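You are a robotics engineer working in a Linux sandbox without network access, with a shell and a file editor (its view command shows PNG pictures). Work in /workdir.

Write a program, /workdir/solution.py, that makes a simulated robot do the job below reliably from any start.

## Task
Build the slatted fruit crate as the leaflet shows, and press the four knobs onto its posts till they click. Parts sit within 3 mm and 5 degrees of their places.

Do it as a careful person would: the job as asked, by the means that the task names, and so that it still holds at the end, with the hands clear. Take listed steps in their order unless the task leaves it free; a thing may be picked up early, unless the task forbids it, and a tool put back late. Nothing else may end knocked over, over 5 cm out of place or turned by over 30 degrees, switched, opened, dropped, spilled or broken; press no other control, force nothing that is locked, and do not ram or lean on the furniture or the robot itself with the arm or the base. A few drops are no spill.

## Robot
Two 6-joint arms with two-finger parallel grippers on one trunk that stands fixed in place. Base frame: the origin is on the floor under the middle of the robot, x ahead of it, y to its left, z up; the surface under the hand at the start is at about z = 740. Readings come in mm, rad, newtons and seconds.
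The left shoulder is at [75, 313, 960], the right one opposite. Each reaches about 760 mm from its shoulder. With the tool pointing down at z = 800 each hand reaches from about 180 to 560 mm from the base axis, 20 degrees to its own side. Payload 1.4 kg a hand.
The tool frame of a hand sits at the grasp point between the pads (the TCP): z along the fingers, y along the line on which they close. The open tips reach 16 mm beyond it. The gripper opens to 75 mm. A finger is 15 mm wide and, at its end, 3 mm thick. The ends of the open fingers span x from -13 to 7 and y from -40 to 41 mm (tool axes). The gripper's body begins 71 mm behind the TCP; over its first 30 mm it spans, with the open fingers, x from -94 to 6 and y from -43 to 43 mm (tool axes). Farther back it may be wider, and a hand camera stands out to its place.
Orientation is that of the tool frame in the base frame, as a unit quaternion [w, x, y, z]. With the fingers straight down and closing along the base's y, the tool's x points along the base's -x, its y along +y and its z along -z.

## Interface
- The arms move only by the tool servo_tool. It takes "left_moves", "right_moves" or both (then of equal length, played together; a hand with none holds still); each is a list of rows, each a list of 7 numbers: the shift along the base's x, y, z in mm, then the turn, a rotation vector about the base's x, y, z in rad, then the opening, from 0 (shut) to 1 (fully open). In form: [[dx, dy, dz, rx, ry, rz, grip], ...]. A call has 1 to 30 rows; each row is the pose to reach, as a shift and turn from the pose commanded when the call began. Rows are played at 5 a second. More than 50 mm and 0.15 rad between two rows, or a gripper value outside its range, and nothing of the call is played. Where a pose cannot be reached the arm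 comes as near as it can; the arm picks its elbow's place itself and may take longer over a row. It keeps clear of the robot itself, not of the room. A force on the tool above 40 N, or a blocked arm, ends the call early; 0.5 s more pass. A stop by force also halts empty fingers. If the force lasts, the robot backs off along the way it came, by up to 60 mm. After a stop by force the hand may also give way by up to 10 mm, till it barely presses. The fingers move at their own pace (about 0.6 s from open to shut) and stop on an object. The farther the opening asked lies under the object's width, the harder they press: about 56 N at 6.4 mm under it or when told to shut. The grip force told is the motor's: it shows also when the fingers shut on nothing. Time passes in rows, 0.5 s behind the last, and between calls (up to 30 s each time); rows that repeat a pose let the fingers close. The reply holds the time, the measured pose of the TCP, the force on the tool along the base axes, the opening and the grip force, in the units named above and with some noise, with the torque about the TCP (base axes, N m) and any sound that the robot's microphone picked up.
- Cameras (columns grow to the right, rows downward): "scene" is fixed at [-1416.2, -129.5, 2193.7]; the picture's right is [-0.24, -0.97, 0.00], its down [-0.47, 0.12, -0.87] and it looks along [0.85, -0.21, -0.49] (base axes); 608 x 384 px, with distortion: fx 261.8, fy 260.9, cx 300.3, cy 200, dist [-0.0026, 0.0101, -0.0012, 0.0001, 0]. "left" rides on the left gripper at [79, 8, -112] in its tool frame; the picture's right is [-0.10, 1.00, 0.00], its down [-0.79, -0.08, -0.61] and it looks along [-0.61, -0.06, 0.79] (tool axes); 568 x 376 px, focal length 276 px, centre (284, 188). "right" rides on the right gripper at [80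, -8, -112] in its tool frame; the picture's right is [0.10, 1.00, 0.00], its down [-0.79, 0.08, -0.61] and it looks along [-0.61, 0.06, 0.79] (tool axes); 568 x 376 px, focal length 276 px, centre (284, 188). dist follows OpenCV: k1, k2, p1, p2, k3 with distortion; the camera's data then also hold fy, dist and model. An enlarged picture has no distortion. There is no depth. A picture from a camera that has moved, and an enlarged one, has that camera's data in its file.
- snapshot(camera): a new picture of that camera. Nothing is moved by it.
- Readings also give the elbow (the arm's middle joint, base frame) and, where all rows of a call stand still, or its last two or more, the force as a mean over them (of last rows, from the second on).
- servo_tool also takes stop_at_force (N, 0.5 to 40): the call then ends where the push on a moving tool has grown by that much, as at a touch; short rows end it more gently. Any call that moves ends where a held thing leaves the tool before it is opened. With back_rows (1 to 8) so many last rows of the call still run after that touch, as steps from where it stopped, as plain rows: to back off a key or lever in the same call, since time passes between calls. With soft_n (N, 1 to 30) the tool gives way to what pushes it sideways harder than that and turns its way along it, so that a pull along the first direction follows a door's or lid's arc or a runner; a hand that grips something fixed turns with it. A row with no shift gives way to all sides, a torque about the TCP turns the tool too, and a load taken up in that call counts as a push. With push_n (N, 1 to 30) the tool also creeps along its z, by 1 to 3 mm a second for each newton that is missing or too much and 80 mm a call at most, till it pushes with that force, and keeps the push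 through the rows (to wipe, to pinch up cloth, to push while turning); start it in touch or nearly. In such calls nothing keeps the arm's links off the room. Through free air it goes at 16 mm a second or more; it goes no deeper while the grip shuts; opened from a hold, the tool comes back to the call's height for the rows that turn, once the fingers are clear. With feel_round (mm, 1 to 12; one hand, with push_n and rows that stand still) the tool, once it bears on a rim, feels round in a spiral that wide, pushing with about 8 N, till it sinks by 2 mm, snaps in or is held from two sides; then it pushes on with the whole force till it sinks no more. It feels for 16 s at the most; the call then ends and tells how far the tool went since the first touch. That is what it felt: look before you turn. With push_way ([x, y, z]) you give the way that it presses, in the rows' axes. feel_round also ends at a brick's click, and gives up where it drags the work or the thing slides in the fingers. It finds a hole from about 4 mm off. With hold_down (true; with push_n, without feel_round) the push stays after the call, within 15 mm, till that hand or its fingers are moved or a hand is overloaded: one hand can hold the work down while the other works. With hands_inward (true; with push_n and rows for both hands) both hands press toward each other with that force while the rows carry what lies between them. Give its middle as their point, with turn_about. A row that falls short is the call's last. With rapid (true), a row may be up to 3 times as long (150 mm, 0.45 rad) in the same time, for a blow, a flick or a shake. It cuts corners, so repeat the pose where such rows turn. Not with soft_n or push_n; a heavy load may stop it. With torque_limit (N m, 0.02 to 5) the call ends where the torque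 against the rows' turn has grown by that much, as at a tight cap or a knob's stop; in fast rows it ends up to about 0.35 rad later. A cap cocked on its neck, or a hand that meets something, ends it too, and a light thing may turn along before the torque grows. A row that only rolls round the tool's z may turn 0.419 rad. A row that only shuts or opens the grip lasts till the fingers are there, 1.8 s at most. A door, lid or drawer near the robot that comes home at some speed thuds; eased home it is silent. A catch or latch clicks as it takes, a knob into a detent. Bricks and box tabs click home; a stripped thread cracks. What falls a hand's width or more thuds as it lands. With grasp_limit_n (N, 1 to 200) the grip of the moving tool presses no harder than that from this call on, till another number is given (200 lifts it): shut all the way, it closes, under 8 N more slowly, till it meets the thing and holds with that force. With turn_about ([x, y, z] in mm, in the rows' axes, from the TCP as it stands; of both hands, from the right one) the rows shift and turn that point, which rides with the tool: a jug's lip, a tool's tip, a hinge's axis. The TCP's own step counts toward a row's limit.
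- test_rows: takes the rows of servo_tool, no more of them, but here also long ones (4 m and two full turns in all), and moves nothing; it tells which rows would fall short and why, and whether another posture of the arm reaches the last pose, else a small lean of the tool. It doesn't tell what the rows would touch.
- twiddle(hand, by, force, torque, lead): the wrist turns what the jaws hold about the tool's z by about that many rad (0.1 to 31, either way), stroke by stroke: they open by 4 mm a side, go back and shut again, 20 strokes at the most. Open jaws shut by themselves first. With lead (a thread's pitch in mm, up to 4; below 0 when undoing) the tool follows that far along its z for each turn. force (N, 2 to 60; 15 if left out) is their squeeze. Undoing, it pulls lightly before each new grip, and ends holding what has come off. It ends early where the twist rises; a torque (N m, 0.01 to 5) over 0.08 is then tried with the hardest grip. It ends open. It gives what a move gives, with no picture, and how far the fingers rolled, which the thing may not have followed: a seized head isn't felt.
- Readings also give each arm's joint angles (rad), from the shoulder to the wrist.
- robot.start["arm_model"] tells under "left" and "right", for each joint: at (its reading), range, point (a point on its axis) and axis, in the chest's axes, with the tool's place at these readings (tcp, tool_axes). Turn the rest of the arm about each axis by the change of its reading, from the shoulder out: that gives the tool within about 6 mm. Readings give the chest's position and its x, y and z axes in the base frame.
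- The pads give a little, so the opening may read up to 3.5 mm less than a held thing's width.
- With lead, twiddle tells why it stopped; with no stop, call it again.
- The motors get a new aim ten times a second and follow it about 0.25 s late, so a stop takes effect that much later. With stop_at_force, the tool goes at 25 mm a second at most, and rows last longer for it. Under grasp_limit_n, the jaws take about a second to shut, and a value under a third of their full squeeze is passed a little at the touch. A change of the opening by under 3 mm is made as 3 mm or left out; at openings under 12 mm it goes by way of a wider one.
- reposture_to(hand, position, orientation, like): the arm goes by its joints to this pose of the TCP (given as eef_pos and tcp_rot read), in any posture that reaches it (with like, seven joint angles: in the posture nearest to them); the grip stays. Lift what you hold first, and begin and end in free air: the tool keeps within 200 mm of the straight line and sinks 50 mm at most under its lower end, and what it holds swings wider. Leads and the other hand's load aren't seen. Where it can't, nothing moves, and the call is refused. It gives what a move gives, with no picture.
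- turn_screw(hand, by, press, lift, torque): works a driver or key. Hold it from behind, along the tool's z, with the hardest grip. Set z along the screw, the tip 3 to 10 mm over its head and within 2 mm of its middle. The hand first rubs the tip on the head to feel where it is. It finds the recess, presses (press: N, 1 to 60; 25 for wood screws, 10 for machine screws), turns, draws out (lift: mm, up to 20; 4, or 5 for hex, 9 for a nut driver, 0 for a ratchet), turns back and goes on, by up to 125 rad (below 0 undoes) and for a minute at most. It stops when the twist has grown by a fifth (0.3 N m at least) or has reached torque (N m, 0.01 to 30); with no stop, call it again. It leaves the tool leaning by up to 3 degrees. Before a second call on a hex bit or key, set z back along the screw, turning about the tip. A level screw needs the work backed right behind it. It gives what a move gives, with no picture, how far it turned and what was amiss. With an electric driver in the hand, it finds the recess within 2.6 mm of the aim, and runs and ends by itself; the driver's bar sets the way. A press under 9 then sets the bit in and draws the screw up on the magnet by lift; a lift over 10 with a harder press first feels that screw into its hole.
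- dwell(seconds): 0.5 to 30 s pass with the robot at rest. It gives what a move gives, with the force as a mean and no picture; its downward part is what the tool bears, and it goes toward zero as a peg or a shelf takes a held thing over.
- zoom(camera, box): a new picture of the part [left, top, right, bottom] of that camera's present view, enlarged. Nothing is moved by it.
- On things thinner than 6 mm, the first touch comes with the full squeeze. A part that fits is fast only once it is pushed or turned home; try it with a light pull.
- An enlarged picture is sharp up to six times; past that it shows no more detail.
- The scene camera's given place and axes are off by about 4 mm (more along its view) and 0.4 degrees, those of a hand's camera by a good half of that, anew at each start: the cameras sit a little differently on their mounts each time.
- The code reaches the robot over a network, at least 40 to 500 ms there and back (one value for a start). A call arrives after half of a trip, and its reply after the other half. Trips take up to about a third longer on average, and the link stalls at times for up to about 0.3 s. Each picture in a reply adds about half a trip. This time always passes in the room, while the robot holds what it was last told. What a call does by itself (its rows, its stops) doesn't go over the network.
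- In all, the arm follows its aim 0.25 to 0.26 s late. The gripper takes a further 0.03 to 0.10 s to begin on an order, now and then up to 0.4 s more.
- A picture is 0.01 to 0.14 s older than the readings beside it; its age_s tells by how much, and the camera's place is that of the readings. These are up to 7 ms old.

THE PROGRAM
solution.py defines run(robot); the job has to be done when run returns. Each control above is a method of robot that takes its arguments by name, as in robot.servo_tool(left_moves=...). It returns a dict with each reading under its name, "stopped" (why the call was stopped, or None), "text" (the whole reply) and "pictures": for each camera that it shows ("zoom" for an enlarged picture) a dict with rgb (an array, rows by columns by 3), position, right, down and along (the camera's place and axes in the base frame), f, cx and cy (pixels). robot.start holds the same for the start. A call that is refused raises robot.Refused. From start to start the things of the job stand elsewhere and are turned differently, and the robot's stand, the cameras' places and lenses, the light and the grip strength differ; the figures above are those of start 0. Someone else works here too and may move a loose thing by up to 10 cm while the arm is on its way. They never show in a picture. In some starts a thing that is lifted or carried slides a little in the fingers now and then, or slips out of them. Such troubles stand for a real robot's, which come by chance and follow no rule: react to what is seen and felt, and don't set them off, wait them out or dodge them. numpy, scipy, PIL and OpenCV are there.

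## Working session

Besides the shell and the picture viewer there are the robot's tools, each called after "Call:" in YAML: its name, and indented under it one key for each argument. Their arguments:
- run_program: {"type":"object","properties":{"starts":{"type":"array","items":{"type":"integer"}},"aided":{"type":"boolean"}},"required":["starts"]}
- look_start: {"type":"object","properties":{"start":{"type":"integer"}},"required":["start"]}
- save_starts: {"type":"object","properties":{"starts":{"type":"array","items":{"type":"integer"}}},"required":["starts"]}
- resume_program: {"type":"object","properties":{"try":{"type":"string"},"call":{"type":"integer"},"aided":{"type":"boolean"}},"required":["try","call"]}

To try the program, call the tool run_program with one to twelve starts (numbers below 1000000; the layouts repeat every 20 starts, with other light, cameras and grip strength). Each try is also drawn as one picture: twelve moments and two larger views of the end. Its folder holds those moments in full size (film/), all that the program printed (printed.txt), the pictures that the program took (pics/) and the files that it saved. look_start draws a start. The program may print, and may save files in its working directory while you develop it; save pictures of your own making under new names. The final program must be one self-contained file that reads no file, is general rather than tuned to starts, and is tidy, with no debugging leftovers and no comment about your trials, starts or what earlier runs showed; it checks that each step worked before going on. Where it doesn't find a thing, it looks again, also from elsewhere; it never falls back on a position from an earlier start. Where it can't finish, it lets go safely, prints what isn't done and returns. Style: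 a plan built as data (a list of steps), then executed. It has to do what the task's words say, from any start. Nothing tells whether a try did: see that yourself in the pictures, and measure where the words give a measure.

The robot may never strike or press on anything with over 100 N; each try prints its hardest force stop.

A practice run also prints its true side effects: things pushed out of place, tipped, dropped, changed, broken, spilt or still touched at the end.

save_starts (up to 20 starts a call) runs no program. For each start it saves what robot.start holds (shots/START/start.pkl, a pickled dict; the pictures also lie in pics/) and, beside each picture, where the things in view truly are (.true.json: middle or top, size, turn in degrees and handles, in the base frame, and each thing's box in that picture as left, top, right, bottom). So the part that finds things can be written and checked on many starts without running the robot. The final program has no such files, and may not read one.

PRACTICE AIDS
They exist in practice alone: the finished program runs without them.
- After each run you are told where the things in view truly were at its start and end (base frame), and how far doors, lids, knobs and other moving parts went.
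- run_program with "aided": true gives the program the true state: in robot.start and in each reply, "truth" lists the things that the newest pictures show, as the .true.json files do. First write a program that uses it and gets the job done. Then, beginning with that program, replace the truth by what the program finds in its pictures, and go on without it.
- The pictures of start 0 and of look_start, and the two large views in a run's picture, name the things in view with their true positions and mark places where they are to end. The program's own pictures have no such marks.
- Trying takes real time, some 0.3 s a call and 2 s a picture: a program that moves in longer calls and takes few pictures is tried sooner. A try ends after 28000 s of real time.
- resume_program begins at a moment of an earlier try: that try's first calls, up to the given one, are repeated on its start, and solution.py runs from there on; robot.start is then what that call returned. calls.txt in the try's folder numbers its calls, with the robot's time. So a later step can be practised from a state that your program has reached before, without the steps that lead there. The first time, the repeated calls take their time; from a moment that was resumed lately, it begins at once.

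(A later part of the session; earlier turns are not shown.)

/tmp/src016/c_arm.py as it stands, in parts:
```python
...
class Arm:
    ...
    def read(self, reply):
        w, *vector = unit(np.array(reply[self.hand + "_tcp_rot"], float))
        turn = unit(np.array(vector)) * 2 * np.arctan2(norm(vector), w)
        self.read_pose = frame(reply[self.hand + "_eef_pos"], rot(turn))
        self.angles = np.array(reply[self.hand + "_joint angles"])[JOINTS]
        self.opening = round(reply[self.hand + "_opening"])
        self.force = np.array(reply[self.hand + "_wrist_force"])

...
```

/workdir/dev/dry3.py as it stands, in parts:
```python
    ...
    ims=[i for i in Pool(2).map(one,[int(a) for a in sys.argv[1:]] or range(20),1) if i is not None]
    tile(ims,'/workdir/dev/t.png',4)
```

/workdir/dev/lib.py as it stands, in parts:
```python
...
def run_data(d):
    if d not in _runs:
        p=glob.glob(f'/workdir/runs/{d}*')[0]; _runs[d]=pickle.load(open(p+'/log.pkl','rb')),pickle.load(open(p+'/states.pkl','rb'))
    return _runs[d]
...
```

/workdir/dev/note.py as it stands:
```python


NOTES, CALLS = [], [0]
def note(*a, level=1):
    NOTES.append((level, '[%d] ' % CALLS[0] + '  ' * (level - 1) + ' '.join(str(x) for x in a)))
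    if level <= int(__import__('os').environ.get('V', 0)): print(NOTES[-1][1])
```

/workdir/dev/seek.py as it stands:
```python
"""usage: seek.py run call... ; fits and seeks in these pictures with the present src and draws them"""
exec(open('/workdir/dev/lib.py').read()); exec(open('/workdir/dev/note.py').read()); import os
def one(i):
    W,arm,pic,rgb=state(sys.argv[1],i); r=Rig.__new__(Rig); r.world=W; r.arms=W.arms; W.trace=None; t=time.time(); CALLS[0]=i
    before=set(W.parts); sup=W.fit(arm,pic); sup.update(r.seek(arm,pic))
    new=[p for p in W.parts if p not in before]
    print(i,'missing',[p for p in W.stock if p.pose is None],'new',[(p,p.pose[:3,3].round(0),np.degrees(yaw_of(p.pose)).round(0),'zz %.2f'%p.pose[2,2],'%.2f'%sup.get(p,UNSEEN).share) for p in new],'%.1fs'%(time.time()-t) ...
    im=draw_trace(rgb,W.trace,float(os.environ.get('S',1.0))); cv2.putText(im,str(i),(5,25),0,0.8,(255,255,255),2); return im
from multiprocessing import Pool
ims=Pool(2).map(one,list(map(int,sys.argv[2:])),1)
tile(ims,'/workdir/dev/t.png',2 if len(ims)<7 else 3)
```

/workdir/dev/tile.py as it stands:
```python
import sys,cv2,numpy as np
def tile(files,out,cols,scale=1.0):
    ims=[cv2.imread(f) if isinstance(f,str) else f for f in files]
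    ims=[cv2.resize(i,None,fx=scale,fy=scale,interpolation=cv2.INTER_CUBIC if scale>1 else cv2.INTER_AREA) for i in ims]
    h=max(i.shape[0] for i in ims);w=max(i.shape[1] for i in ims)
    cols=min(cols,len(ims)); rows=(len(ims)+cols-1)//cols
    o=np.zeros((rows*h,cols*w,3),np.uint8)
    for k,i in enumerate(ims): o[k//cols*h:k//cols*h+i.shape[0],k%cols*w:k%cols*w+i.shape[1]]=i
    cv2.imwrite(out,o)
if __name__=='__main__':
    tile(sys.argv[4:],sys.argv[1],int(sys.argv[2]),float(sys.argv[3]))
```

Call:
run_program:
  starts: [301,307,310,315,316,318,319,305]

```text
start 301: the program ran to its end; ended at 1731 s after 761 calls; force stops 0; side effects: none; picture: runs/017_start301/film.png
truly, at the start (base frame, mm): crate floor middle [560.0, -30.0, 809.0], turned 89.0 degrees; short plain slat middle [555.0, 130.0, 749.0], turned 0.0 degrees; short plain slat middle [516.0, 173.0, 749.0], turned 1.0 degrees; long plain slat middle [610.0, -393.0, 749.0], turned 3.0 degrees; long plain slat middle [542.0, -226.0, 749.0], turned 6.0 degrees; short plain slat middle [569.0, 243.0, 749.0], turned -5.0 degrees; short plain slat middle [540.0, 300.0, 749.0], turned 4.0 degrees; long red slat middle [543.0, -290.0, 749.0], turned 2.0 degrees; long red slat middle [524.0, -456.0, 749.0], turned -2.0 degrees; short plain slat middle [450.0, 480.0, 749.0], turned -174.0 degrees; short plain slat middle [637.0, 412.0, 749.0], turned -9.0 degrees; long green slat middle [534.0, -559.0, 749.0], turned 153.0 degrees; long green slat middle [520.0, -338.0, 749.0], turned 0.0 degrees; corner knob middle [369.0, 87.0, 752.0], turned 78.0 degrees; corner knob middle [360.0, -7.0, 752.0], turned 10.0 degrees; corner knob middle [385.0, 215.0, 752.0], turned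 -14.0 degrees
truly, at the end (base frame, mm): crate floor middle [560.0, -30.0, 809.0], turned 89.0 degrees; short plain slat middle [517.0, 361.0, 749.0], turned -1.0 degrees; short plain slat middle [516.0, 173.0, 749.0], turned 1.0 degrees; long plain slat middle [610.0, -393.0, 749.0], turned 3.0 degrees; long plain slat middle [542.0, -226.0, 749.0], turned 6.0 degrees; short plain slat middle [569.0, 243.0, 749.0], turned -5.0 degrees; short plain slat middle [540.0, 300.0, 749.0], turned 4.0 degrees; long red slat middle [543.0, -290.0, 749.0], turned 2.0 degrees; long red slat middle [524.0, -456.0, 749.0], turned -2.0 degrees; short plain slat middle [450.0, 480.0, 749.0], turned -174.0 degrees; short plain slat middle [637.0, 412.0, 749.0], turned -9.0 degrees; long green slat middle [534.0, -559.0, 749.0], turned 153.0 degrees; long green slat middle [520.0, -338.0, 749.0], turned 0.0 degrees; corner knob middle [164.0, -11.0, 58.0], turned 67.0 degrees; corner knob middle [360.0, -7.0, 752.0], turned 10.0 degrees; corner knob middle [385.0, 215.0, 752.0], turned -14.0 degrees
[72] INJECT drop knob [363.  79. 816.]
[73] lost at [363.  80. 817.]
[73] FAIL bring the floor within reach: the knob slipped out of the fingers
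[127] FAIL bring the floor within reach: not found: knob
[180] FAIL bring the floor within reach: not found: knob
[232] FAIL bring the floor within reach: not found: knob
[286] FAIL bring the floor within reach: not found: knob
[340] FAIL bring the floor within reach: not found: knob
[392] FAIL bring the floor within reach: not found: knob
[444] FAIL bring the floor within reach: not found: knob
[496] FAIL bring the floor within reach: not found: knob
[548] FAIL bring the floor within reach: not found: knob
[600] FAIL bring the floor within reach: not found: knob
[652] FAIL bring the floor within reach: not found: knob
[705] FAIL bring the floor within reach: not found: knob
[758] FAIL bring the floor within reach: not found: knob
Not done bring the floor within reach
calls 761 cpu 346 sim 1731

start 307: the program ran to its end; ended at 2270 s after 1477 calls; force stops 0; side effects: none; picture: runs/017_start307/film.png
truly, at the start (base frame, mm): crate floor middle [477.0, -198.0, 809.0], turned 176.0 degrees; short plain slat middle [526.0, -6.0, 749.0], turned 174.0 degrees; short plain slat middle [544.0, 67.0, 749.0], turned -8.0 degrees; long plain slat middle [483.0, -496.0, 749.0], turned -3.0 degrees; long plain slat middle [447.0, -336.0, 749.0], turned -2.0 degrees; short plain slat middle [579.0, 137.0, 749.0], turned -8.0 degrees; short plain slat middle [548.0, 192.0, 749.0], turned 1.0 degrees; long red slat middle [528.0, -391.0, 749.0], turned 0.0 degrees; long red slat middle [470.0, -546.0, 749.0], turned 0.0 degrees; short plain slat middle [546.0, 243.0, 749.0], turned 1.0 degrees; short plain slat middle [415.0, 316.0, 749.0], turned 1.0 degrees; long green slat middle [569.0, -610.0, 749.0], turned -177.0 degrees; long green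 slat middle [488.0, -439.0, 749.0], turned 2.0 degrees; corner knob middle [331.0, 236.0, 752.0], turned -100.0 degrees; corner knob middle [639.0, 372.0, 752.0], turned -49.0 degrees; corner knob middle [405.0, 84.0, 752.0], turned -11.0 degrees
truly, at the end (base frame, mm): crate floor middle [421.0, -100.0, 809.0], turned -142.0 degrees; short plain slat middle [512.0, -30.0, 765.0], turned 128.0 degrees; short plain slat middle [511.0, -29.0, 837.0], turned -52.0 degrees; long plain slat middle [373.0, -37.0, 783.0], turned 38.0 degrees; long plain slat middle [471.0, -163.0, 783.0], turned 38.0 degrees; short plain slat middle [331.0, -170.0, 765.0], turned -52.0 degrees; short plain slat middle [511.0, -30.0, 801.0], turned -52.0 degrees; long red slat middle [470.0, -163.0, 819.0], turned 38.0 degrees; long red slat middle [372.0, -37.0, 819.0], turned 38.0 degrees; short plain slat middle [331.0, -170.0, 801.0], turned -52.0 degrees; short plain slat middle [330.0, -170.0, 837.0], turned -52.0 degrees; long green slat middle [372.0, -36.0, 855.0], turned -142.0 degrees; long green slat middle [469.0, -163.0, 855.0], turned 38.0 degrees; corner knob middle [462.0, 34.0, 877.0], turned -120.0 degrees; corner knob middle [636.0, 334.0, 752.0], turned 8.0 degrees; corner knob middle [379.0, -234.0, 877.0], turned -48.0 degrees
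nger where it was
[55] FAIL bring the floor within reach: the short plain slat is no longer where it was
[90] INJECT drop short plain slat [531.  -0. 797.]
[91] lost at [530.  -0. 797.]
[91] FAIL bring the floor within reach: the short plain slat slipped out of the fingers
[222] INJECT drop short plain slat [ 338. -172.  883.]
[223] lost at [ 337. -172.  882.]
the short plain slat slipped out of the fingers
[246] pushed home short plain slat -0.2 False
[259] INJECT drop long plain slat [ 457. -309.  797.]
[260] lost at [ 456. -308.  796.]
[260] FAIL two long plain slats: the long plain slat slipped out of the fingers
[294] INJECT drop long plain slat [ 562. -343.  797.]
[295] lost at [ 562. -343.  797.]
[295] FAIL two long plain slats: the long plain slat slipped out of the fingers
[354] INJECT drop short plain slat [589.  77. 815.]
[355] lost at [589.  77. 815.]
[355] FAIL second two short slats: the short plain slat slipped out of the fingers
[370] INJECT drop short plain slat [590.  63. 838.]
[371] lost at [590.  64. 837.]
[371] FAIL second two short slats: the short plain slat slipped out of the fingers
[389] INJECT drop short plain slat [564. 151. 802.]
[390] lost at [564. 150. 802.]
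[390] FAIL second two short slats: the short plain slat slipped out of the fingers
[439] pushed home short plain slat -1.0 False
[491] pushed home short plain slat -0.1 False
[530] pushed home long red slat 1.0 False
[564] INJECT drop short plain slat [565.  86. 853.]
[565] lost at [564.  87. 853.]
[565] FAIL last two short slats: the short plain slat slipped out of the fingers
[666] INJECT drop long green slat [379. -37. 877.]
[667] lost at [381. -37. 878.]
the long green slat slipped out of the fingers
[686] pushed home long green slat 2.6 False
[742] INJECT drop knob [ 386. -235.  881.]
[792] INJECT drop knob [638. 355. 796.]
[793] lost at [639. 355. 799.]
[793] FAIL four knobs: the knob slipped out of the fingers
[844] FAIL four knobs: not found: knob
[896] FAIL four knobs: not found: knob
[948] FAIL four knobs: not found: knob
[1000] FAIL four knobs: not found: knob
[1052] FAIL four knobs: not found: knob
[1104] FAIL four knobs: not found: knob
[1156] FAIL four knobs: not found: knob
[1208] FAIL four knobs: not found: knob
[1260] FAIL four knobs: not found: knob
[1314] FAIL four knobs: not found: knob
[1368] FAIL four knobs: not found: knob
[1422] FAIL four knobs: not found: knob
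[1474] FAIL four knobs: not found: knob
Not done four knobs
calls 1477 cpu 325 sim 2270

start 310: the program ran to its end; ended at 2488 s after 1551 calls; force stops 0; side effects: none; picture: runs/017_start310/film.png
truly, at the start (base frame, mm): crate floor middle [623.0, -83.0, 809.0], turned 175.0 degrees; short plain slat middle [662.0, 107.0, 749.0], turned 23.0 degrees; short plain slat middle [439.0, 80.0, 749.0], turned 80.0 degrees; long plain slat middle [555.0, -386.0, 749.0], turned -2.0 degrees; long plain slat middle [521.0, -219.0, 749.0], turned 1.0 degrees; short plain slat middle [536.0, 215.0, 749.0], turned 0.0 degrees; short plain slat middle [626.0, 285.0, 749.0], turned -8.0 degrees; long red slat middle [489.0, -285.0, 749.0], turned 6.0 degrees; long red slat middle [496.0, -470.0, 749.0], turned -4.0 degrees; short plain slat middle [610.0, 385.0, 749.0], turned 17.0 degrees; short plain slat middle [569.0, 504.0, 749.0], turned 22.0 degrees; long green slat middle [526.0, -595.0, 749.0], turned 145.0 degrees; long green slat middle [520.0, -338.0, 749.0], turned 0.0 degrees; corner knob middle [504.0, 53.0, 752.0], turned 134.0 degrees; corner knob middle [408.0, 411.0, 752.0], turned -120.0 degrees; corner knob middle [477.0, 343.0, 752.0], turned 166.0 degrees
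truly, at the end (base frame, mm): crate floor middle [418.0, 23.0, 809.0], turned 85.0 degrees; short plain slat middle [410.0, -92.0, 837.0], turned -4.0 degrees; long plain slat middle [499.0, 15.0, 783.0], turned 85.0 degrees; long plain slat middle [339.0, 29.0, 783.0], turned -95.0 degrees; short plain slat middle [428.0, 137.0, 765.0], turned -4.0 degrees; short plain slat middle [427.0, 138.0, 801.0], turned -4.0 degrees; long red slat middle [339.0, 28.0, 819.0], turned 86.0 degrees; long red slat middle [498.0, 16.0, 819.0], turned 85.0 degrees; short plain slat middle [409.0, -92.0, 801.0], turned -4.0 degrees; short plain slat middle [427.0, 136.0, 837.0], turned -4.0 degrees; long green slat middle [497.0, 17.0, 855.0], turned -95.0 degrees; long green slat middle [339.0, 28.0, 855.0], turned -94.0 degrees; corner knob middle [515.0, 222.0, 752.0], turned -84.0 degrees; corner knob middle [453.0, 444.0, 752.0], turned -113.0 degrees; corner knob middle [477.0, 343.0, 752.0], turned 166.0 degrees
 FAIL bring the floor within reach: the knob is no longer where it was
[146] FAIL bring the floor within reach: the long red slat is no longer where it was
[289] FAIL bring the floor within reach: the knob is no longer where it was
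[364] INJECT drop short plain slat [349. 336. 827.]
[365] lost at [348. 336. 826.]
[365] FAIL first two short slats: the short plain slat slipped out of the fingers
[445] FAIL two long plain slats: not found: long green slat, long red slat
[501] INJECT drop long plain slat [447. 526. 856.]
[502] lost at [448. 527. 857.]
[502] FAIL two long plain slats: the long plain slat slipped out of the fingers
[547] INJECT drop short plain slat [617. 270. 852.]
[548] lost at [617. 270. 851.]
[548] FAIL second two short slats: the short plain slat slipped out of the fingers
[588] INJECT drop short plain slat [624. 379. 833.]
[589] lost at [624. 379. 833.]
[589] FAIL second two short slats: the short plain slat slipped out of the fingers
[660] INJECT drop long red slat [ 430. -594.  822.]
[661] lost at [ 429. -593.  822.]
[661] FAIL two long red slats: the long red slat slipped out of the fingers
[745] FAIL two long green slats: the long green slat is no longer where it was
[789] pushed home long green slat 1.4 False
[803] INJECT drop long green slat [ 332. -375.  801.]
[804] lost at [ 332. -374.  800.]
[804] FAIL two long green slats: the long green slat slipped out of the fingers
[845] pushed home long green slat 2.7 False
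[891] INJECT drop knob [435. 301. 829.]
[892] lost at [435. 302. 830.]
[892] FAIL four knobs: the knob slipped out of the fingers
[945] FAIL four knobs: the knob would not go onto the posts
[995] FAIL four knobs: the knob would not go onto the posts
[1045] FAIL four knobs: the knob would not go onto the posts
[1102] FAIL four knobs: the knob would not go onto the posts
[1154] FAIL four knobs: the knob would not go onto the posts
[1210] FAIL four knobs: the knob would not go onto the posts
[1231] INJECT drop knob [511. 234. 824.]
[1232] lost at [509. 234. 822.]
[1232] FAIL four knobs: the knob slipped out of the fingers
[1282] FAIL four knobs: the knob would not go onto the posts
[1338] FAIL four knobs: the knob would not go onto the posts
[1355] FAIL four knobs: the fingers did not get the knob
[1425] FAIL four knobs: the knob would not go onto the posts
[1485] FAIL four knobs: the knob would not go onto the posts
[1541] FAIL four knobs: the knob would not go onto the posts
Not done four knobs
calls 1551 cpu 411 sim 2488

start 315: the program ran to its end; ended at 1532 s after 1151 calls; force stops 1, the hardest at 41 N; side effects: none; picture: runs/017_start315/film.png
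truly, at the start (base frame, mm): crate floor middle [427.0, -190.0, 809.0], turned 3.0 degrees; short plain slat middle [530.0, 22.0, 749.0], turned -2.0 degrees; short plain slat middle [461.0, 76.0, 749.0], turned 4.0 degrees; long plain slat middle [487.0, -490.0, 749.0], turned 0.0 degrees; long plain slat middle [505.0, -335.0, 749.0], turned -4.0 degrees; short plain slat middle [324.0, 201.0, 749.0], turned 88.0 degrees; short plain slat middle [548.0, 151.0, 749.0], turned 12.0 degrees; long red slat middle [470.0, -384.0, 749.0], turned 0.0 degrees; long red slat middle [581.0, -575.0, 749.0], turned -14.0 degrees; short plain slat middle [531.0, 225.0, 749.0], turned -6.0 degrees; short plain slat middle [544.0, 384.0, 749.0], turned 141.0 degrees; long green slat middle [447.0, -709.0, 749.0], turned 178.0 degrees; long green slat middle [505.0, -434.0, 749.0], turned -3.0 degrees; corner knob middle [550.0, -47.0, 752.0], turned -86.0 degrees; corner knob middle [354.0, -50.0, 752.0], turned -121.0 degrees; corner knob middle [288.0, -33.0, 752.0], turned -35.0 degrees
truly, at the end (base frame, mm): crate floor middle [392.0, -200.0, 809.0], turned 2.0 degrees; short plain slat middle [507.0, -194.0, 801.0], turned 92.0 degrees; short plain slat middle [507.0, -194.0, 765.0], turned 92.0 degrees; long plain slat middle [396.0, -280.0, 783.0], turned 2.0 degrees; short plain slat middle [507.0, -196.0, 837.0], turned 92.0 degrees; short plain slat middle [277.0, -205.0, 837.0], turned -88.0 degrees; long red slat middle [395.0, -280.0, 819.0], turned 2.0 degrees; short plain slat middle [278.0, -203.0, 765.0], turned -88.0 degrees; short plain slat middle [278.0, -203.0, 801.0], turned 92.0 degrees; long green slat middle [389.0, -120.0, 855.0], turned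 -178.0 degrees; long green slat middle [395.0, -280.0, 855.0], turned 2.0 degrees; corner knob middle [510.0, -275.0, 877.0], turned 15.0 degrees; corner knob middle [294.0, -370.0, 752.0], turned -90.0 degrees
[43] no unblocking
[83] FAIL first two short slats: the short plain slat is no longer where it was
[94] FAIL first two short slats: the arm does not get to the short plain slat
[106] INJECT drop short plain slat [530. 221. 866.]
[107] lost at [530. 222. 867.]
[107] FAIL first two short slats: the short plain slat slipped out of the fingers
[150] pushed home short plain slat 0.6 False
[189] INJECT drop long plain slat [ 492. -501.  834.]
[190] lost at [ 493. -501.  836.]
[190] FAIL two long plain slats: the long plain slat slipped out of the fingers
[327] INJECT drop long red slat [ 587. -560.  877.]
[328] lost at [ 586. -561.  879.]
[328] FAIL two long red slats: the long red slat slipped out of the fingers
[380] INJECT drop short plain slat [ 514. -194.  877.]
[381] lost at [ 513. -196.  877.]
the short plain slat slipped out of the fingers
[403] pushed home short plain slat 1.5 False
[519] INJECT drop knob [429. -13. 842.]
[520] lost at [428. -13. 841.]
[520] FAIL four knobs: the knob slipped out of the fingers
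[542] INJECT drop knob [ 519. -277.  886.]
[590] FAIL four knobs: the knob would not go onto the posts
[636] FAIL four knobs: the knob would not go onto the posts
[684] FAIL four knobs: the knob would not go onto the posts
[730] FAIL four knobs: the knob would not go onto the posts
[779] FAIL four knobs: the knob would not go onto the posts
[825] FAIL four knobs: the knob would not go onto the posts
[873] FAIL four knobs: the knob would not go onto the posts
[892] INJECT drop knob [ 314. -351.  848.]
[893] lost at [ 313. -350.  849.]
[893] FAIL four knobs: the knob slipped out of the fingers
[978] FAIL four knobs: the knob would not go onto the posts
[1024] FAIL four knobs: the knob would not go onto the posts
[1076] FAIL four knobs: the knob would not go onto the posts
[1095] INJECT drop knob [ 298. -386.  845.]
[1096] lost at [ 298. -386.  846.]
[1096] FAIL four knobs: the knob slipped out of the fingers
[1141] FAIL four knobs: the knob would not go onto the posts
Not done four knobs
calls 1151 cpu 219 sim 1532

start 316: the program ran to its end; ended at 2155 s after 1275 calls; force stops 0; side effects: none; picture: runs/017_start316/film.png
truly, at the start (base frame, mm): crate floor middle [449.0, -182.0, 809.0], turned 14.0 degrees; short plain slat middle [496.0, 68.0, 749.0], turned 9.0 degrees; short plain slat middle [462.0, -24.0, 749.0], turned -2.0 degrees; long plain slat middle [468.0, -490.0, 749.0], turned 5.0 degrees; long plain slat middle [463.0, -337.0, 749.0], turned -2.0 degrees; short plain slat middle [532.0, 135.0, 749.0], turned -1.0 degrees; short plain slat middle [513.0, 190.0, 749.0], turned -5.0 degrees; long red slat middle [409.0, -384.0, 749.0], turned 0.0 degrees; long red slat middle [470.0, -546.0, 749.0], turned 0.0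 degrees; short plain slat middle [533.0, 245.0, 749.0], turned -1.0 degrees; short plain slat middle [391.0, 318.0, 749.0], turned -164.0 degrees; long green slat middle [433.0, -648.0, 749.0], turned 27.0 degrees; long green slat middle [458.0, -433.0, 749.0], turned -2.0 degrees; corner knob middle [331.0, 217.0, 752.0], turned -170.0 degrees; corner knob middle [340.0, 55.0, 752.0], turned 95.0 degrees; corner knob middle [620.0, 8.0, 752.0], turned -23.0 degrees
truly, at the end (base frame, mm): crate floor middle [440.0, -95.0, 809.0], turned 47.0 degrees; short plain slat middle [518.0, -10.0, 765.0], turned -43.0 degrees; short plain slat middle [362.0, -179.0, 837.0], turned -43.0 degrees; long plain slat middle [382.0, -41.0, 783.0], turned 47.0 degrees; long plain slat middle [498.0, -149.0, 783.0], turned 47.0 degrees; short plain slat middle [361.0, -178.0, 765.0], turned -43.0 degrees; short plain slat middle [517.0, -11.0, 801.0], turned -43.0 degrees; long red slat middle [498.0, -150.0, 819.0], turned 47.0 degrees; long red slat middle [382.0, -41.0, 819.0], turned 47.0 degrees; short plain slat middle [361.0, -178.0, 801.0], turned -43.0 degrees; short plain slat middle [517.0, -11.0, 837.0], turned 137.0 degrees; long green slat middle [381.0, -41.0, 855.0], turned 47.0 degrees; long green slat middle [498.0, -149.0, 855.0], turned 47.0 degrees; corner knob middle [331.0, 217.0, 752.0], turned -170.0 degrees
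[48] no unblocking
[77] INJECT drop short plain slat [497.  66. 850.]
[78] lost at [496.  66. 851.]
[78] FAIL bring the floor within reach: the short plain slat slipped out of the fingers
[126] FAIL bring the floor within reach: the crate is no longer where it was
[257] INJECT drop short plain slat [499. 199. 859.]
[258] lost at [499. 199. 859.]
[258] FAIL second two short slats: the short plain slat slipped out of the fingers
[304] pushed home short plain slat -0.9 False
[381] INJECT drop long red slat [ 469. -556.  798.]
[382] lost at [ 469. -556.  797.]
[382] FAIL two long red slats: the long red slat slipped out of the fingers
[396] INJECT drop long red slat [ 468. -538.  861.]
[397] lost at [ 467. -538.  860.]
[397] FAIL two long red slats: the long red slat slipped out of the fingers
[411] INJECT drop long red slat [ 484. -485.  810.]
[412] lost at [ 485. -486.  811.]
[412] FAIL two long red slats: the long red slat slipped out of the fingers
[453] INJECT drop short plain slat [391. 300. 856.]
[454] lost at [393. 300. 857.]
[454] FAIL last two short slats: the short plain slat slipped out of the fingers
[494] INJECT drop short plain slat [402. 345. 843.]
[495] lost at [403. 344. 843.]
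[495] FAIL last two short slats: the short plain slat slipped out of the fingers
[517] INJECT drop short plain slat [516. -20. 876.]
[518] lost at [516. -20. 876.]
the short plain slat slipped out of the fingers
[541] pushed home short plain slat -0.1 False
[602] INJECT drop long green slat [ 435. -662.  821.]
[603] lost at [ 436. -663.  822.]
[603] FAIL two long green slats: the long green slat slipped out of the fingers
[646] INJECT drop knob [324.  54. 820.]
[647] lost at [324.  54. 820.]
[647] FAIL four knobs: the knob slipped out of the fingers
[661] INJECT drop knob [299. -21. 837.]
[662] lost at [300. -21. 837.]
[662] FAIL four knobs: the knob slipped out of the fingers
[716] FAIL four knobs: not found: knob
[770] FAIL four knobs: not found: knob
[824] FAIL four knobs: not found: knob
[839] FAIL four knobs: the knob is no longer where it was
[893] FAIL four knobs: not found: knob
[948] FAIL four knobs: not found: knob
[1003] FAIL four knobs: not found: knob
[1057] FAIL four knobs: not found: knob
[1111] FAIL four knobs: not found: knob
[1164] FAIL four knobs: not found: knob
[1218] FAIL four knobs: not found: knob
[1272] FAIL four knobs: not found: knob
Not done four knobs
calls 1275 cpu 335 sim 2155

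start 318: the program ran to its end; ended at 1180 s after 952 calls; force stops 0; side effects: none; picture: runs/017_start318/film.png
truly, at the start (base frame, mm): crate floor middle [547.0, -186.0, 809.0], turned 169.0 degrees; short plain slat middle [502.0, 38.0, 749.0], turned 2.0 degrees; short plain slat middle [504.0, -8.0, 749.0], turned 179.0 degrees; long plain slat middle [584.0, -482.0, 749.0], turned -2.0 degrees; long plain slat middle [455.0, -332.0, 749.0], turned 0.0 degrees; short plain slat middle [484.0, 140.0, 749.0], turned -1.0 degrees; short plain slat middle [559.0, 234.0, 749.0], turned -17.0 degrees; long red slat middle [456.0, -395.0, 749.0], turned -1.0 degrees; long red slat middle [468.0, -552.0, 749.0], turned 2.0 degrees; short plain slat middle [597.0, 366.0, 749.0], turned 168.0 degrees; short plain slat middle [364.0, 388.0, 749.0], turned 172.0 degrees; long green slat middle [436.0, -655.0, 749.0], turned -151.0 degrees; long green slat middle [470.0, -438.0, 749.0], turned 0.0 degrees; corner knob middle [300.0, 31.0, 752.0], turned 47.0 degrees; corner knob middle [304.0, 126.0, 752.0], turned 16.0 degrees; corner knob middle [301.0, -47.0, 752.0], turned -18.0 degrees
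truly, at the end (base frame, mm): crate floor middle [405.0, -197.0, 809.0], turned 178.0 degrees; short plain slat middle [519.0, -200.0, 801.0], turned -92.0 degrees; short plain slat middle [521.0, -200.0, 765.0], turned -92.0 degrees; long plain slat middle [407.0, -117.0, 783.0], turned -2.0 degrees; long plain slat middle [403.0, -276.0, 783.0], turned -2.0 degrees; short plain slat middle [290.0, -193.0, 765.0], turned -92.0 degrees; short plain slat middle [290.0, -194.0, 801.0], turned -92.0 degrees; long red slat middle [403.0, -276.0, 819.0], turned -1.0 degrees; long red slat middle [407.0, -116.0, 819.0], turned -1.0 degrees; short plain slat middle [290.0, -193.0, 837.0], turned 88.0 degrees; short plain slat middle [520.0, -200.0, 837.0], turned -91.0 degrees; long green slat middle [407.0, -117.0, 855.0], turned 179.0 degrees; long green slat middle [402.0, -277.0, 855.0], turned -1.0 degrees; corner knob middle [288.0, -273.0, 877.0], turned -38.0 degrees; corner knob middle [518.0, -280.0, 877.0], turned -57.0 degrees
[48] no unblocking
[77] INJECT drop short plain slat [ 518. -209.  878.]
[78] lost at [ 518. -209.  877.]
the short plain slat slipped out of the fingers
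[100] pushed home short plain slat 0.6 False
[183] FAIL second two short slats: the short plain slat is no longer where it was
[232] INJECT drop short plain slat [ 287. -198.  883.]
[233] lost at [ 285. -197.  881.]
the short plain slat slipped out of the fingers
[256] pushed home short plain slat -0.2 False
[297] INJECT drop long red slat [ 433. -582.  847.]
[298] lost at [ 433. -581.  847.]
[298] FAIL two long red slats: the long red slat slipped out of the fingers
[359] pushed home long red slat 1.3 False
[488] INJECT drop knob [301.  48. 869.]
[489] lost at [301.  48. 870.]
[489] FAIL four knobs: the knob slipped out of the fingers
[533] INJECT drop knob [306. -34. 800.]
[534] lost at [305. -35. 800.]
[534] FAIL four knobs: the knob slipped out of the fingers
[594] route [ 510.31 -287.23  921.45] [332.93 -76.34 835.24] [13.08  5.9 ] -3.8107225826312714
[594] FAIL four knobs: there is no free way for the arm
[596] route [ 509.9  -287.38  921.29] [339.63 -69.16 835.24] [13.05 14.74] 1.1878083599328875
[596] FAIL four knobs: there is no free way for the arm
[656] FAIL four knobs: the knob would not go onto the posts
[706] FAIL four knobs: the knob would not go onto the posts
[752] FAIL four knobs: the knob would not go onto the posts
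[798] FAIL four knobs: the knob would not go onto the posts
[846] FAIL four knobs: the knob would not go onto the posts
[900] FAIL four knobs: the knob would not go onto the posts
[919] INJECT drop knob [280. -46. 882.]
[920] lost at [281. -46. 882.]
[920] FAIL four knobs: the knob slipped out of the fingers
The crate is built.
calls 952 cpu 210 sim 1180

start 319: the program ran to its end; ended at 2678 s after 1369 calls; force stops 0; side effects: huacal knob1 on the floor; picture: runs/017_start319/film.png
truly, at the start (base frame, mm): crate floor middle [590.0, -118.0, 809.0], turned 170.0 degrees; short plain slat middle [482.0, 71.0, 749.0], turned -1.0 degrees; short plain slat middle [396.0, 209.0, 749.0], turned 90.0 degrees; long plain slat middle [503.0, -440.0, 749.0], turned 1.0 degrees; long plain slat middle [476.0, -289.0, 749.0], turned 1.0 degrees; short plain slat middle [554.0, 217.0, 749.0], turned -62.0 degrees; short plain slat middle [344.0, 260.0, 749.0], turned -97.0 degrees; long red slat middle [493.0, -347.0, 749.0], turned 0.0 degrees; long red slat middle [509.0, -518.0, 749.0], turned 14.0 degrees; short plain slat middle [529.0, 463.0, 749.0], turned -150.0 degrees; short plain slat middle [541.0, 371.0, 749.0], turned -1.0 degrees; long green slat middle [543.0, -634.0, 749.0], turned -19.0 degrees; long green slat middle [510.0, -394.0, 749.0], turned -1.0 degrees; corner knob middle [372.0, -154.0, 752.0], turned -54.0 degrees; corner knob middle [404.0, -18.0, 752.0], turned -42.0 degrees; corner knob middle [461.0, 204.0, 752.0], turned 1.0 degrees
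truly, at the end (base frame, mm): crate floor middle [475.0, -120.0, 809.0], turned 159.0 degrees; short plain slat middle [584.0, -160.0, 765.0], turned 69.0 degrees; short plain slat middle [583.0, -160.0, 801.0], turned 69.0 degrees; long plain slat middle [503.0, -46.0, 783.0], turned -20.0 degrees; long plain slat middle [448.0, -195.0, 783.0], turned -21.0 degrees; short plain slat middle [368.0, -79.0, 765.0], turned -110.0 degrees; short plain slat middle [582.0, -161.0, 837.0], turned -111.0 degrees; long red slat middle [503.0, -46.0, 819.0], turned -21.0 degrees; long red slat middle [447.0, -196.0, 819.0], turned -20.0 degrees; short plain slat middle [368.0, -79.0, 837.0], turned 69.0 degrees; short plain slat middle [368.0, -80.0, 801.0], turned -111.0 degrees; long green slat middle [503.0, -46.0, 855.0], turned -21.0 degrees; long green slat middle [447.0, -194.0, 855.0], turned -21.0 degrees; corner knob middle [314.0, -455.0, 12.0], turned 120.0 degrees; corner knob middle [325.0, -348.0, 752.0], turned -69.0 degrees; corner knob middle [461.0, 204.0, 752.0], turned 1.0 degrees
[43] no unblocking
[117] INJECT drop short plain slat [ 582. -163.  880.]
[118] lost at [ 581. -163.  878.]
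the short plain slat slipped out of the fingers
[142] pushed home short plain slat -1.1 False
[156] INJECT drop short plain slat [545. 225. 820.]
[157] lost at [545. 226. 820.]
[157] FAIL first two short slats: the short plain slat slipped out of the fingers
[171] INJECT drop short plain slat [548. 238. 842.]
[172] lost at [547. 238. 842.]
[172] FAIL first two short slats: the short plain slat slipped out of the fingers
[238] INJECT drop long plain slat [ 509. -414.  861.]
[239] lost at [ 510. -413.  862.]
[239] FAIL two long plain slats: the long plain slat slipped out of the fingers
[306] INJECT drop short plain slat [563. 382. 864.]
[307] lost at [563. 381. 863.]
[307] FAIL second two short slats: the short plain slat slipped out of the fingers
[321] INJECT drop short plain slat [587. 340. 823.]
[322] lost at [588. 340. 825.]
[322] FAIL second two short slats: the short plain slat slipped out of the fingers
[379] INJECT drop long red slat [ 516. -368.  844.]
[380] lost at [ 515. -368.  843.]
[380] FAIL two long red slats: the long red slat slipped out of the fingers
[394] INJECT drop long red slat [ 510. -510.  819.]
[395] lost at [ 510. -509.  820.]
[395] FAIL two long red slats: the long red slat slipped out of the fingers
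[492] INJECT drop short plain slat [352. 259. 851.]
[493] lost at [352. 259. 853.]
[493] FAIL last two short slats: the short plain slat slipped out of the fingers
[572] INJECT drop short plain slat [507. 465. 825.]
[573] lost at [507. 465. 825.]
[573] FAIL last two short slats: the short plain slat slipped out of the fingers
[640] pushed home long green slat -0.8 False
[687] INJECT drop knob [ 301. -258.  806.]
[688] lost at [ 300. -258.  805.]
[688] FAIL four knobs: the knob slipped out of the fingers
[740] FAIL four knobs: not found: knob
[793] FAIL four knobs: not found: knob
[846] FAIL four knobs: not found: knob
[897] FAIL four knobs: not found: knob
[950] FAIL four knobs: not found: knob
[1001] FAIL four knobs: not found: knob
[1054] FAIL four knobs: not found: knob
[1105] FAIL four knobs: not found: knob
[1158] FAIL four knobs: not found: knob
[1209] FAIL four knobs: not found: knob
[1262] FAIL four knobs: not found: knob
[1313] FAIL four knobs: not found: knob
[1366] FAIL four knobs: not found: knob
Not done four knobs
calls 1369 cpu 313 sim 2678

start 305: the program ran to its end; ended at 2100 s after 883 calls; force stops 0; side effects: huacal slat1 on the floor; picture: runs/017_start305/film.png
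truly, at the start (base frame, mm): crate floor middle [603.0, -78.0, 809.0], turned -7.0 degrees; short plain slat middle [396.0, -82.0, 749.0], turned -65.0 degrees; short plain slat middle [476.0, 128.0, 749.0], turned 5.0 degrees; long plain slat middle [514.0, -440.0, 749.0], turned -3.0 degrees; long plain slat middle [587.0, -269.0, 749.0], turned -10.0 degrees; short plain slat middle [604.0, 469.0, 749.0], turned -8.0 degrees; short plain slat middle [558.0, 287.0, 749.0], turned 176.0 degrees; long red slat middle [628.0, -635.0, 749.0], turned 14.0 degrees; long red slat middle [534.0, -495.0, 749.0], turned 1.0 degrees; short plain slat middle [586.0, 212.0, 749.0], turned -10.0 degrees; short plain slat middle [439.0, 355.0, 749.0], turned -179.0 degrees; long green slat middle [507.0, -552.0, 749.0], turned -2.0 degrees; long green slat middle [501.0, -344.0, 749.0], turned -4.0 degrees; corner knob middle [366.0, -266.0, 752.0], turned -161.0 degrees; corner knob middle [684.0, 81.0, 752.0], turned -107.0 degrees; corner knob middle [422.0, 42.0, 752.0], turned -143.0 degrees
truly, at the end (base frame, mm): crate floor middle [454.0, -36.0, 809.0], turned 60.0 degrees; short plain slat middle [479.0, 128.0, 749.0], turned -35.0 degrees; long plain slat middle [514.0, -440.0, 749.0], turned -3.0 degrees; long plain slat middle [587.0, -269.0, 749.0], turned -10.0 degrees; short plain slat middle [604.0, 469.0, 749.0], turned -8.0 degrees; short plain slat middle [558.0, 287.0, 749.0], turned 176.0 degrees; long red slat middle [628.0, -635.0, 749.0], turned 14.0 degrees; long red slat middle [534.0, -495.0, 749.0], turned 1.0 degrees; short plain slat middle [512.0, 64.0, 765.0], turned -30.0 degrees; short plain slat middle [439.0, 355.0, 749.0], turned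 -179.0 degrees; long green slat middle [507.0, -552.0, 749.0], turned -2.0 degrees; long green slat middle [501.0, -344.0, 749.0], turned -4.0 degrees; corner knob middle [366.0, -266.0, 752.0], turned -161.0 degrees; corner knob middle [684.0, 81.0, 752.0], turned -107.0 degrees; corner knob middle [363.0, 200.0, 752.0], turned -119.0 degrees; corner knob middle [335.0, 133.0, 752.0], turned -151.0 degrees
[99] INJECT drop knob [455.  17. 834.]
[100] lost at [455.  17. 835.]
[100] FAIL bring the floor within reach: the knob slipped out of the fingers
[146] FAIL bring the floor within reach: the crate is no longer where it was
[182] INJECT drop short plain slat [540. 160. 839.]
[183] lost at [540. 160. 839.]
[183] FAIL first two short slats: the short plain slat slipped out of the fingers
[238] FAIL first two short slats: not found: knob
[291] FAIL first two short slats: not found: short plain slat, knob
[357] INJECT drop short plain slat [496. 155. 814.]
[358] lost at [497. 154. 815.]
[358] FAIL first two short slats: the short plain slat slipped out of the fingers
[397] INJECT drop short plain slat [ 319. -396.  854.]
[398] lost at [ 319. -396.  854.]
[398] FAIL first two short slats: the short plain slat slipped out of the fingers
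[449] FAIL first two short slats: not found: short plain slat
[501] FAIL first two short slats: not found: long plain slat, knob
[556] FAIL first two short slats: not found: short plain slat, knob
[610] FAIL first two short slats: not found: short plain slat, knob
[663] FAIL first two short slats: not found: short plain slat
[717] FAIL first two short slats: not found: short plain slat, knob
[771] FAIL first two short slats: not found: short plain slat, knob
[825] FAIL first two short slats: not found: short plain slat
[880] FAIL first two short slats: not found: short plain slat, knob
Not done first two short slats
calls 883 cpu 450 sim 2100
```

```bash
cd /workdir && export OMP_NUM_THREADS=1 OPENBLAS_NUM_THREADS=1 && sed -n '/^\[793\]/,/^\[812\]/p' runs/017_start307/notes.txt | cut -c1-150 | head -24; python3 dev/seek.py 017_start307 796 798 | cut -c1-200; cp dev/t.png /tmp/a.png;  grep -n "snapshot" runs/017_start316/calls.txt | sed -n '255,275p' | cut -c1-60 | head -3;  sed -n '/^\[662\]/,/^\[680\]/p' runs/017_start316/notes.txt | cut -c1-150 | head -20; sed -n '/^\[183\]/,/^\[204\]/p' runs/017_start305/notes.txt | cut -c1-150 | head -30
```

```text
[793] lost at [639. 355. 799.]
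[793] FAIL four knobs: the knob slipped out of the fingers
[797]   look l [ 0.5 -0.3 -0.2] c85
[799]   look l [-0.3 -1.2 -1.5] 
[801]   look l [0. 0. 0.] 
[803]   look l [ 0.3 -0.8 -0.1] c93 l78 l88 l83 l95 l83 s95 k85 k93
[805]   look l [0. 0. 0.] 
[807]   look l [0. 0. 0.] 
[809]   look l [-0.2 -1.2 -0.6] c89 l80 l82 l87 l94 l99 s94 s71 k76
[811]   look l [ 0.1  0.1 -0.1] c83 l95 l90 l89 l78 l88 l100 s89 k100
[813]   look l [-0.   0.1  0.1] c82 l100 l96 l95 l99 l100 l100 s92 k97
[815]   look l [0. 0. 0.] 
[817]   look l [ 0.3 -0.2 -0.8] c89 l96 l94 l79 l95 l100 s92 k97
[819]   look l [-1.6 -1.4 -1.2] c95 l95 l96 l94 l100 l95 s87 s76 k97 k97
[822]   look r [-0.8 -0.1  0.9] c58 l100 l98 l99 l87 s89 s1 k100
[824]   look r [-0.9  1.3  0.8] c68 l97 l99 l95 l24 s86 s23 s91 k100 k90
[826]   look r [-0.8  1.4 -0.5] c73 l93 l4 s83 s1 k97
[828]   look r [ 0.   0.2 -0.1] c88 l94 l99 l97 l93 l78 s82 s77 s100 k100
[830]   look r [-1.1 -0.6  1.2] c87 l96 l99 l93 s86 s100 k100 k100
[832]   look r [ 0.3  0.6 -1.3] c84 s79 s96
[834]   look r [-0.6 -1.2  1.3] c84 l86 l86 s78 s88 s94 k93 k98
[836]   found knob [814. 288. 752.] 43.0 
[836] gone {knob: array([121.11,   0.34])}
[836]   look r [-0.2 -0.1 -0.8] c88 l83 l93 l99 l81 s88 s81 s99 s100
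716:716 1124.4 s snapshot
720:720 1130.5 s snapshot
722:722 1134.9 s snapshot
[662] lost at [300. -21. 837.]
[662] FAIL four knobs: the knob slipped out of the fingers
[666]   found knob [280.  -9. 752.] 25.0 
[666] gone {knob: array([87.9 ,  0.58])}
[666]   look r [-0.2  1.  -0. ] c72 l100 s58 s86 s100 k100 k100
[668]   found knob [279.  -8. 752.] 114.0 
[668] gone {knob: array([97.52,  0.63])}
[668]   look r [0.1 0.5 0.3] c81 l95 l99 l93 l97 s88 s85 s100 k100 k100
[671] amiss {knob: array([79.29,  0.37])}
[671]   found knob [281.  -8. 752.] 41.0 
[671] gone {knob: array([85.69,  0.59])}
[671]   look l [-1.3 -1.5 -0.5] c89 l99 l99 l100 l99 l100 s80 s84 k95 k100
[673]   found knob [281.  -8. 752.] 83.0 
[673] gone {knob: array([102.08,   0.57])}
[673]   look l [ 0.3 -1.1 -0.8] c79 l91 l94 l97 l90 l88 l92 s81 k100 k96 k82
[675]   look l [-0.3 -2.2 -0.6] c82 l100 l79 l55 l92 l88 s72 s90 k100 k100
[677]   found knob [279.  -6. 752.] 87.0 
[677] gone {knob: array([103.08,   0.64])}
[677]   look l [-0.3 -0.7 -1.4] c75 l94 l91 l98 l87 l100 s86 k100
[679]   look l [0.6 0.  0.1] c84 l100 l100 l99 l99 l99 l100 s88 k76
[183] lost at [540. 160. 839.]
[183] FAIL first two short slats: the short plain slat slipped out of the fingers
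[187] amiss {knob: array([98.71,  0.38])}
[187]   look l [-0.9 -0.1 -0.1] s75 s100 s68 s100 k61 k100
[189]   look l [-0.6 -1.6 -1.4] c93 s80 k100 k100
[191]   found long plain slat [ 581. -279.  749.] 169.0 
[191] gone {long plain slat: array([561.99,   0.48])}
[191]   found short plain slat [ 607. -281.  752.] -11.0 on side
[191]   look l [-0.8  0.3 -1.5] c94 l61 l84 l92 l94 l95 s79 s100 s66 s76
[194]   look r [-0.1 -0.8  0.4] c92 l85 l100 l99 l100 l98 s54 k81
[196] amiss {short plain slat: array([318.78,   0.49])}
[196]   look r [-0.8 -4.  -0.7] c97 l82 l98 l90 l94 s90 s53 k100
[198] amiss {short plain slat: array([265.74,   0.  ])}
[198] gone {short plain slat: array([281.17,   0.07])}
[198]   look r [-1.8  0.3 -2.3] c92 l100 l100 l100 l100 s100 k100
[200]   look r [-0.6 -0.3 -0.7] c93 l79 l100 l93 l98 l100 s96 s62 s67 k100 k100
[202]   look r [-0.5  1.3 -1.1] c89 s32 s66 k100
[204] amiss {knob: array([98.02,  0.36])}multiprocessing.pool.RemoteTraceback: 
"""
Traceback (most recent call last):
  File "/workdir/dev/seek.py", line 4, in one
    W,arm,pic,rgb=state(sys.argv[1],i); r=Rig.__new__(Rig); r.world=W; r.arms=W.arms; W.trace=None; t=time.time(); CALLS[0]=i
                  ~~~~~^^^^^^^^^^^^^^^
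  File "<string>", line 31, in state
KeyError: 798
"""

The above exception was the direct cause of the following exception:

Traceback (most recent call last):
  File "/workdir/dev/seek.py", line 10, in <module>
    ims=Pool(2).map(one,list(map(int,sys.argv[2:])),1)
KeyError: 798
```

```bash
cd /workdir && export OMP_NUM_THREADS=1 OPENBLAS_NUM_THREADS=1 && cat > dev/raw.py <<'E'
"""usage: raw.py RUN:call ... ; the plain pictures"""
exec(open('/workdir/dev/lib.py').read()); import os
ims=[]
for a in sys.argv[1:]:
    d,i=a.split(':'); log,_=run_data(d); i=int(i)
    while log[i][0]!='snapshot': i+=1
    im=cv2.imdecode(list(log[i][2]['pictures'].values())[0]['rgb'],1)[:,:,::-1].copy(); s=float(os.environ.get('S',1)); im=cv2.resize(im,None,fx=s,fy=s,interpolation=cv2.INTER_CUBIC)
    cv2.putText(im,f'{d[-3:]}:{i}',(5,25),0,0.8,(255,255,255),2); ims.append(im)
tile(ims,'/workdir/dev/t.png',2 if len(ims)<5 else 3)
E
python3 dev/raw.py 017_start307:797 017_start307:799 017_start316:668 017_start305:187 017_start305:189 017_start305:191 017_start310:896 017_start315:546 017_start318:594
```

```text
(no output)
```

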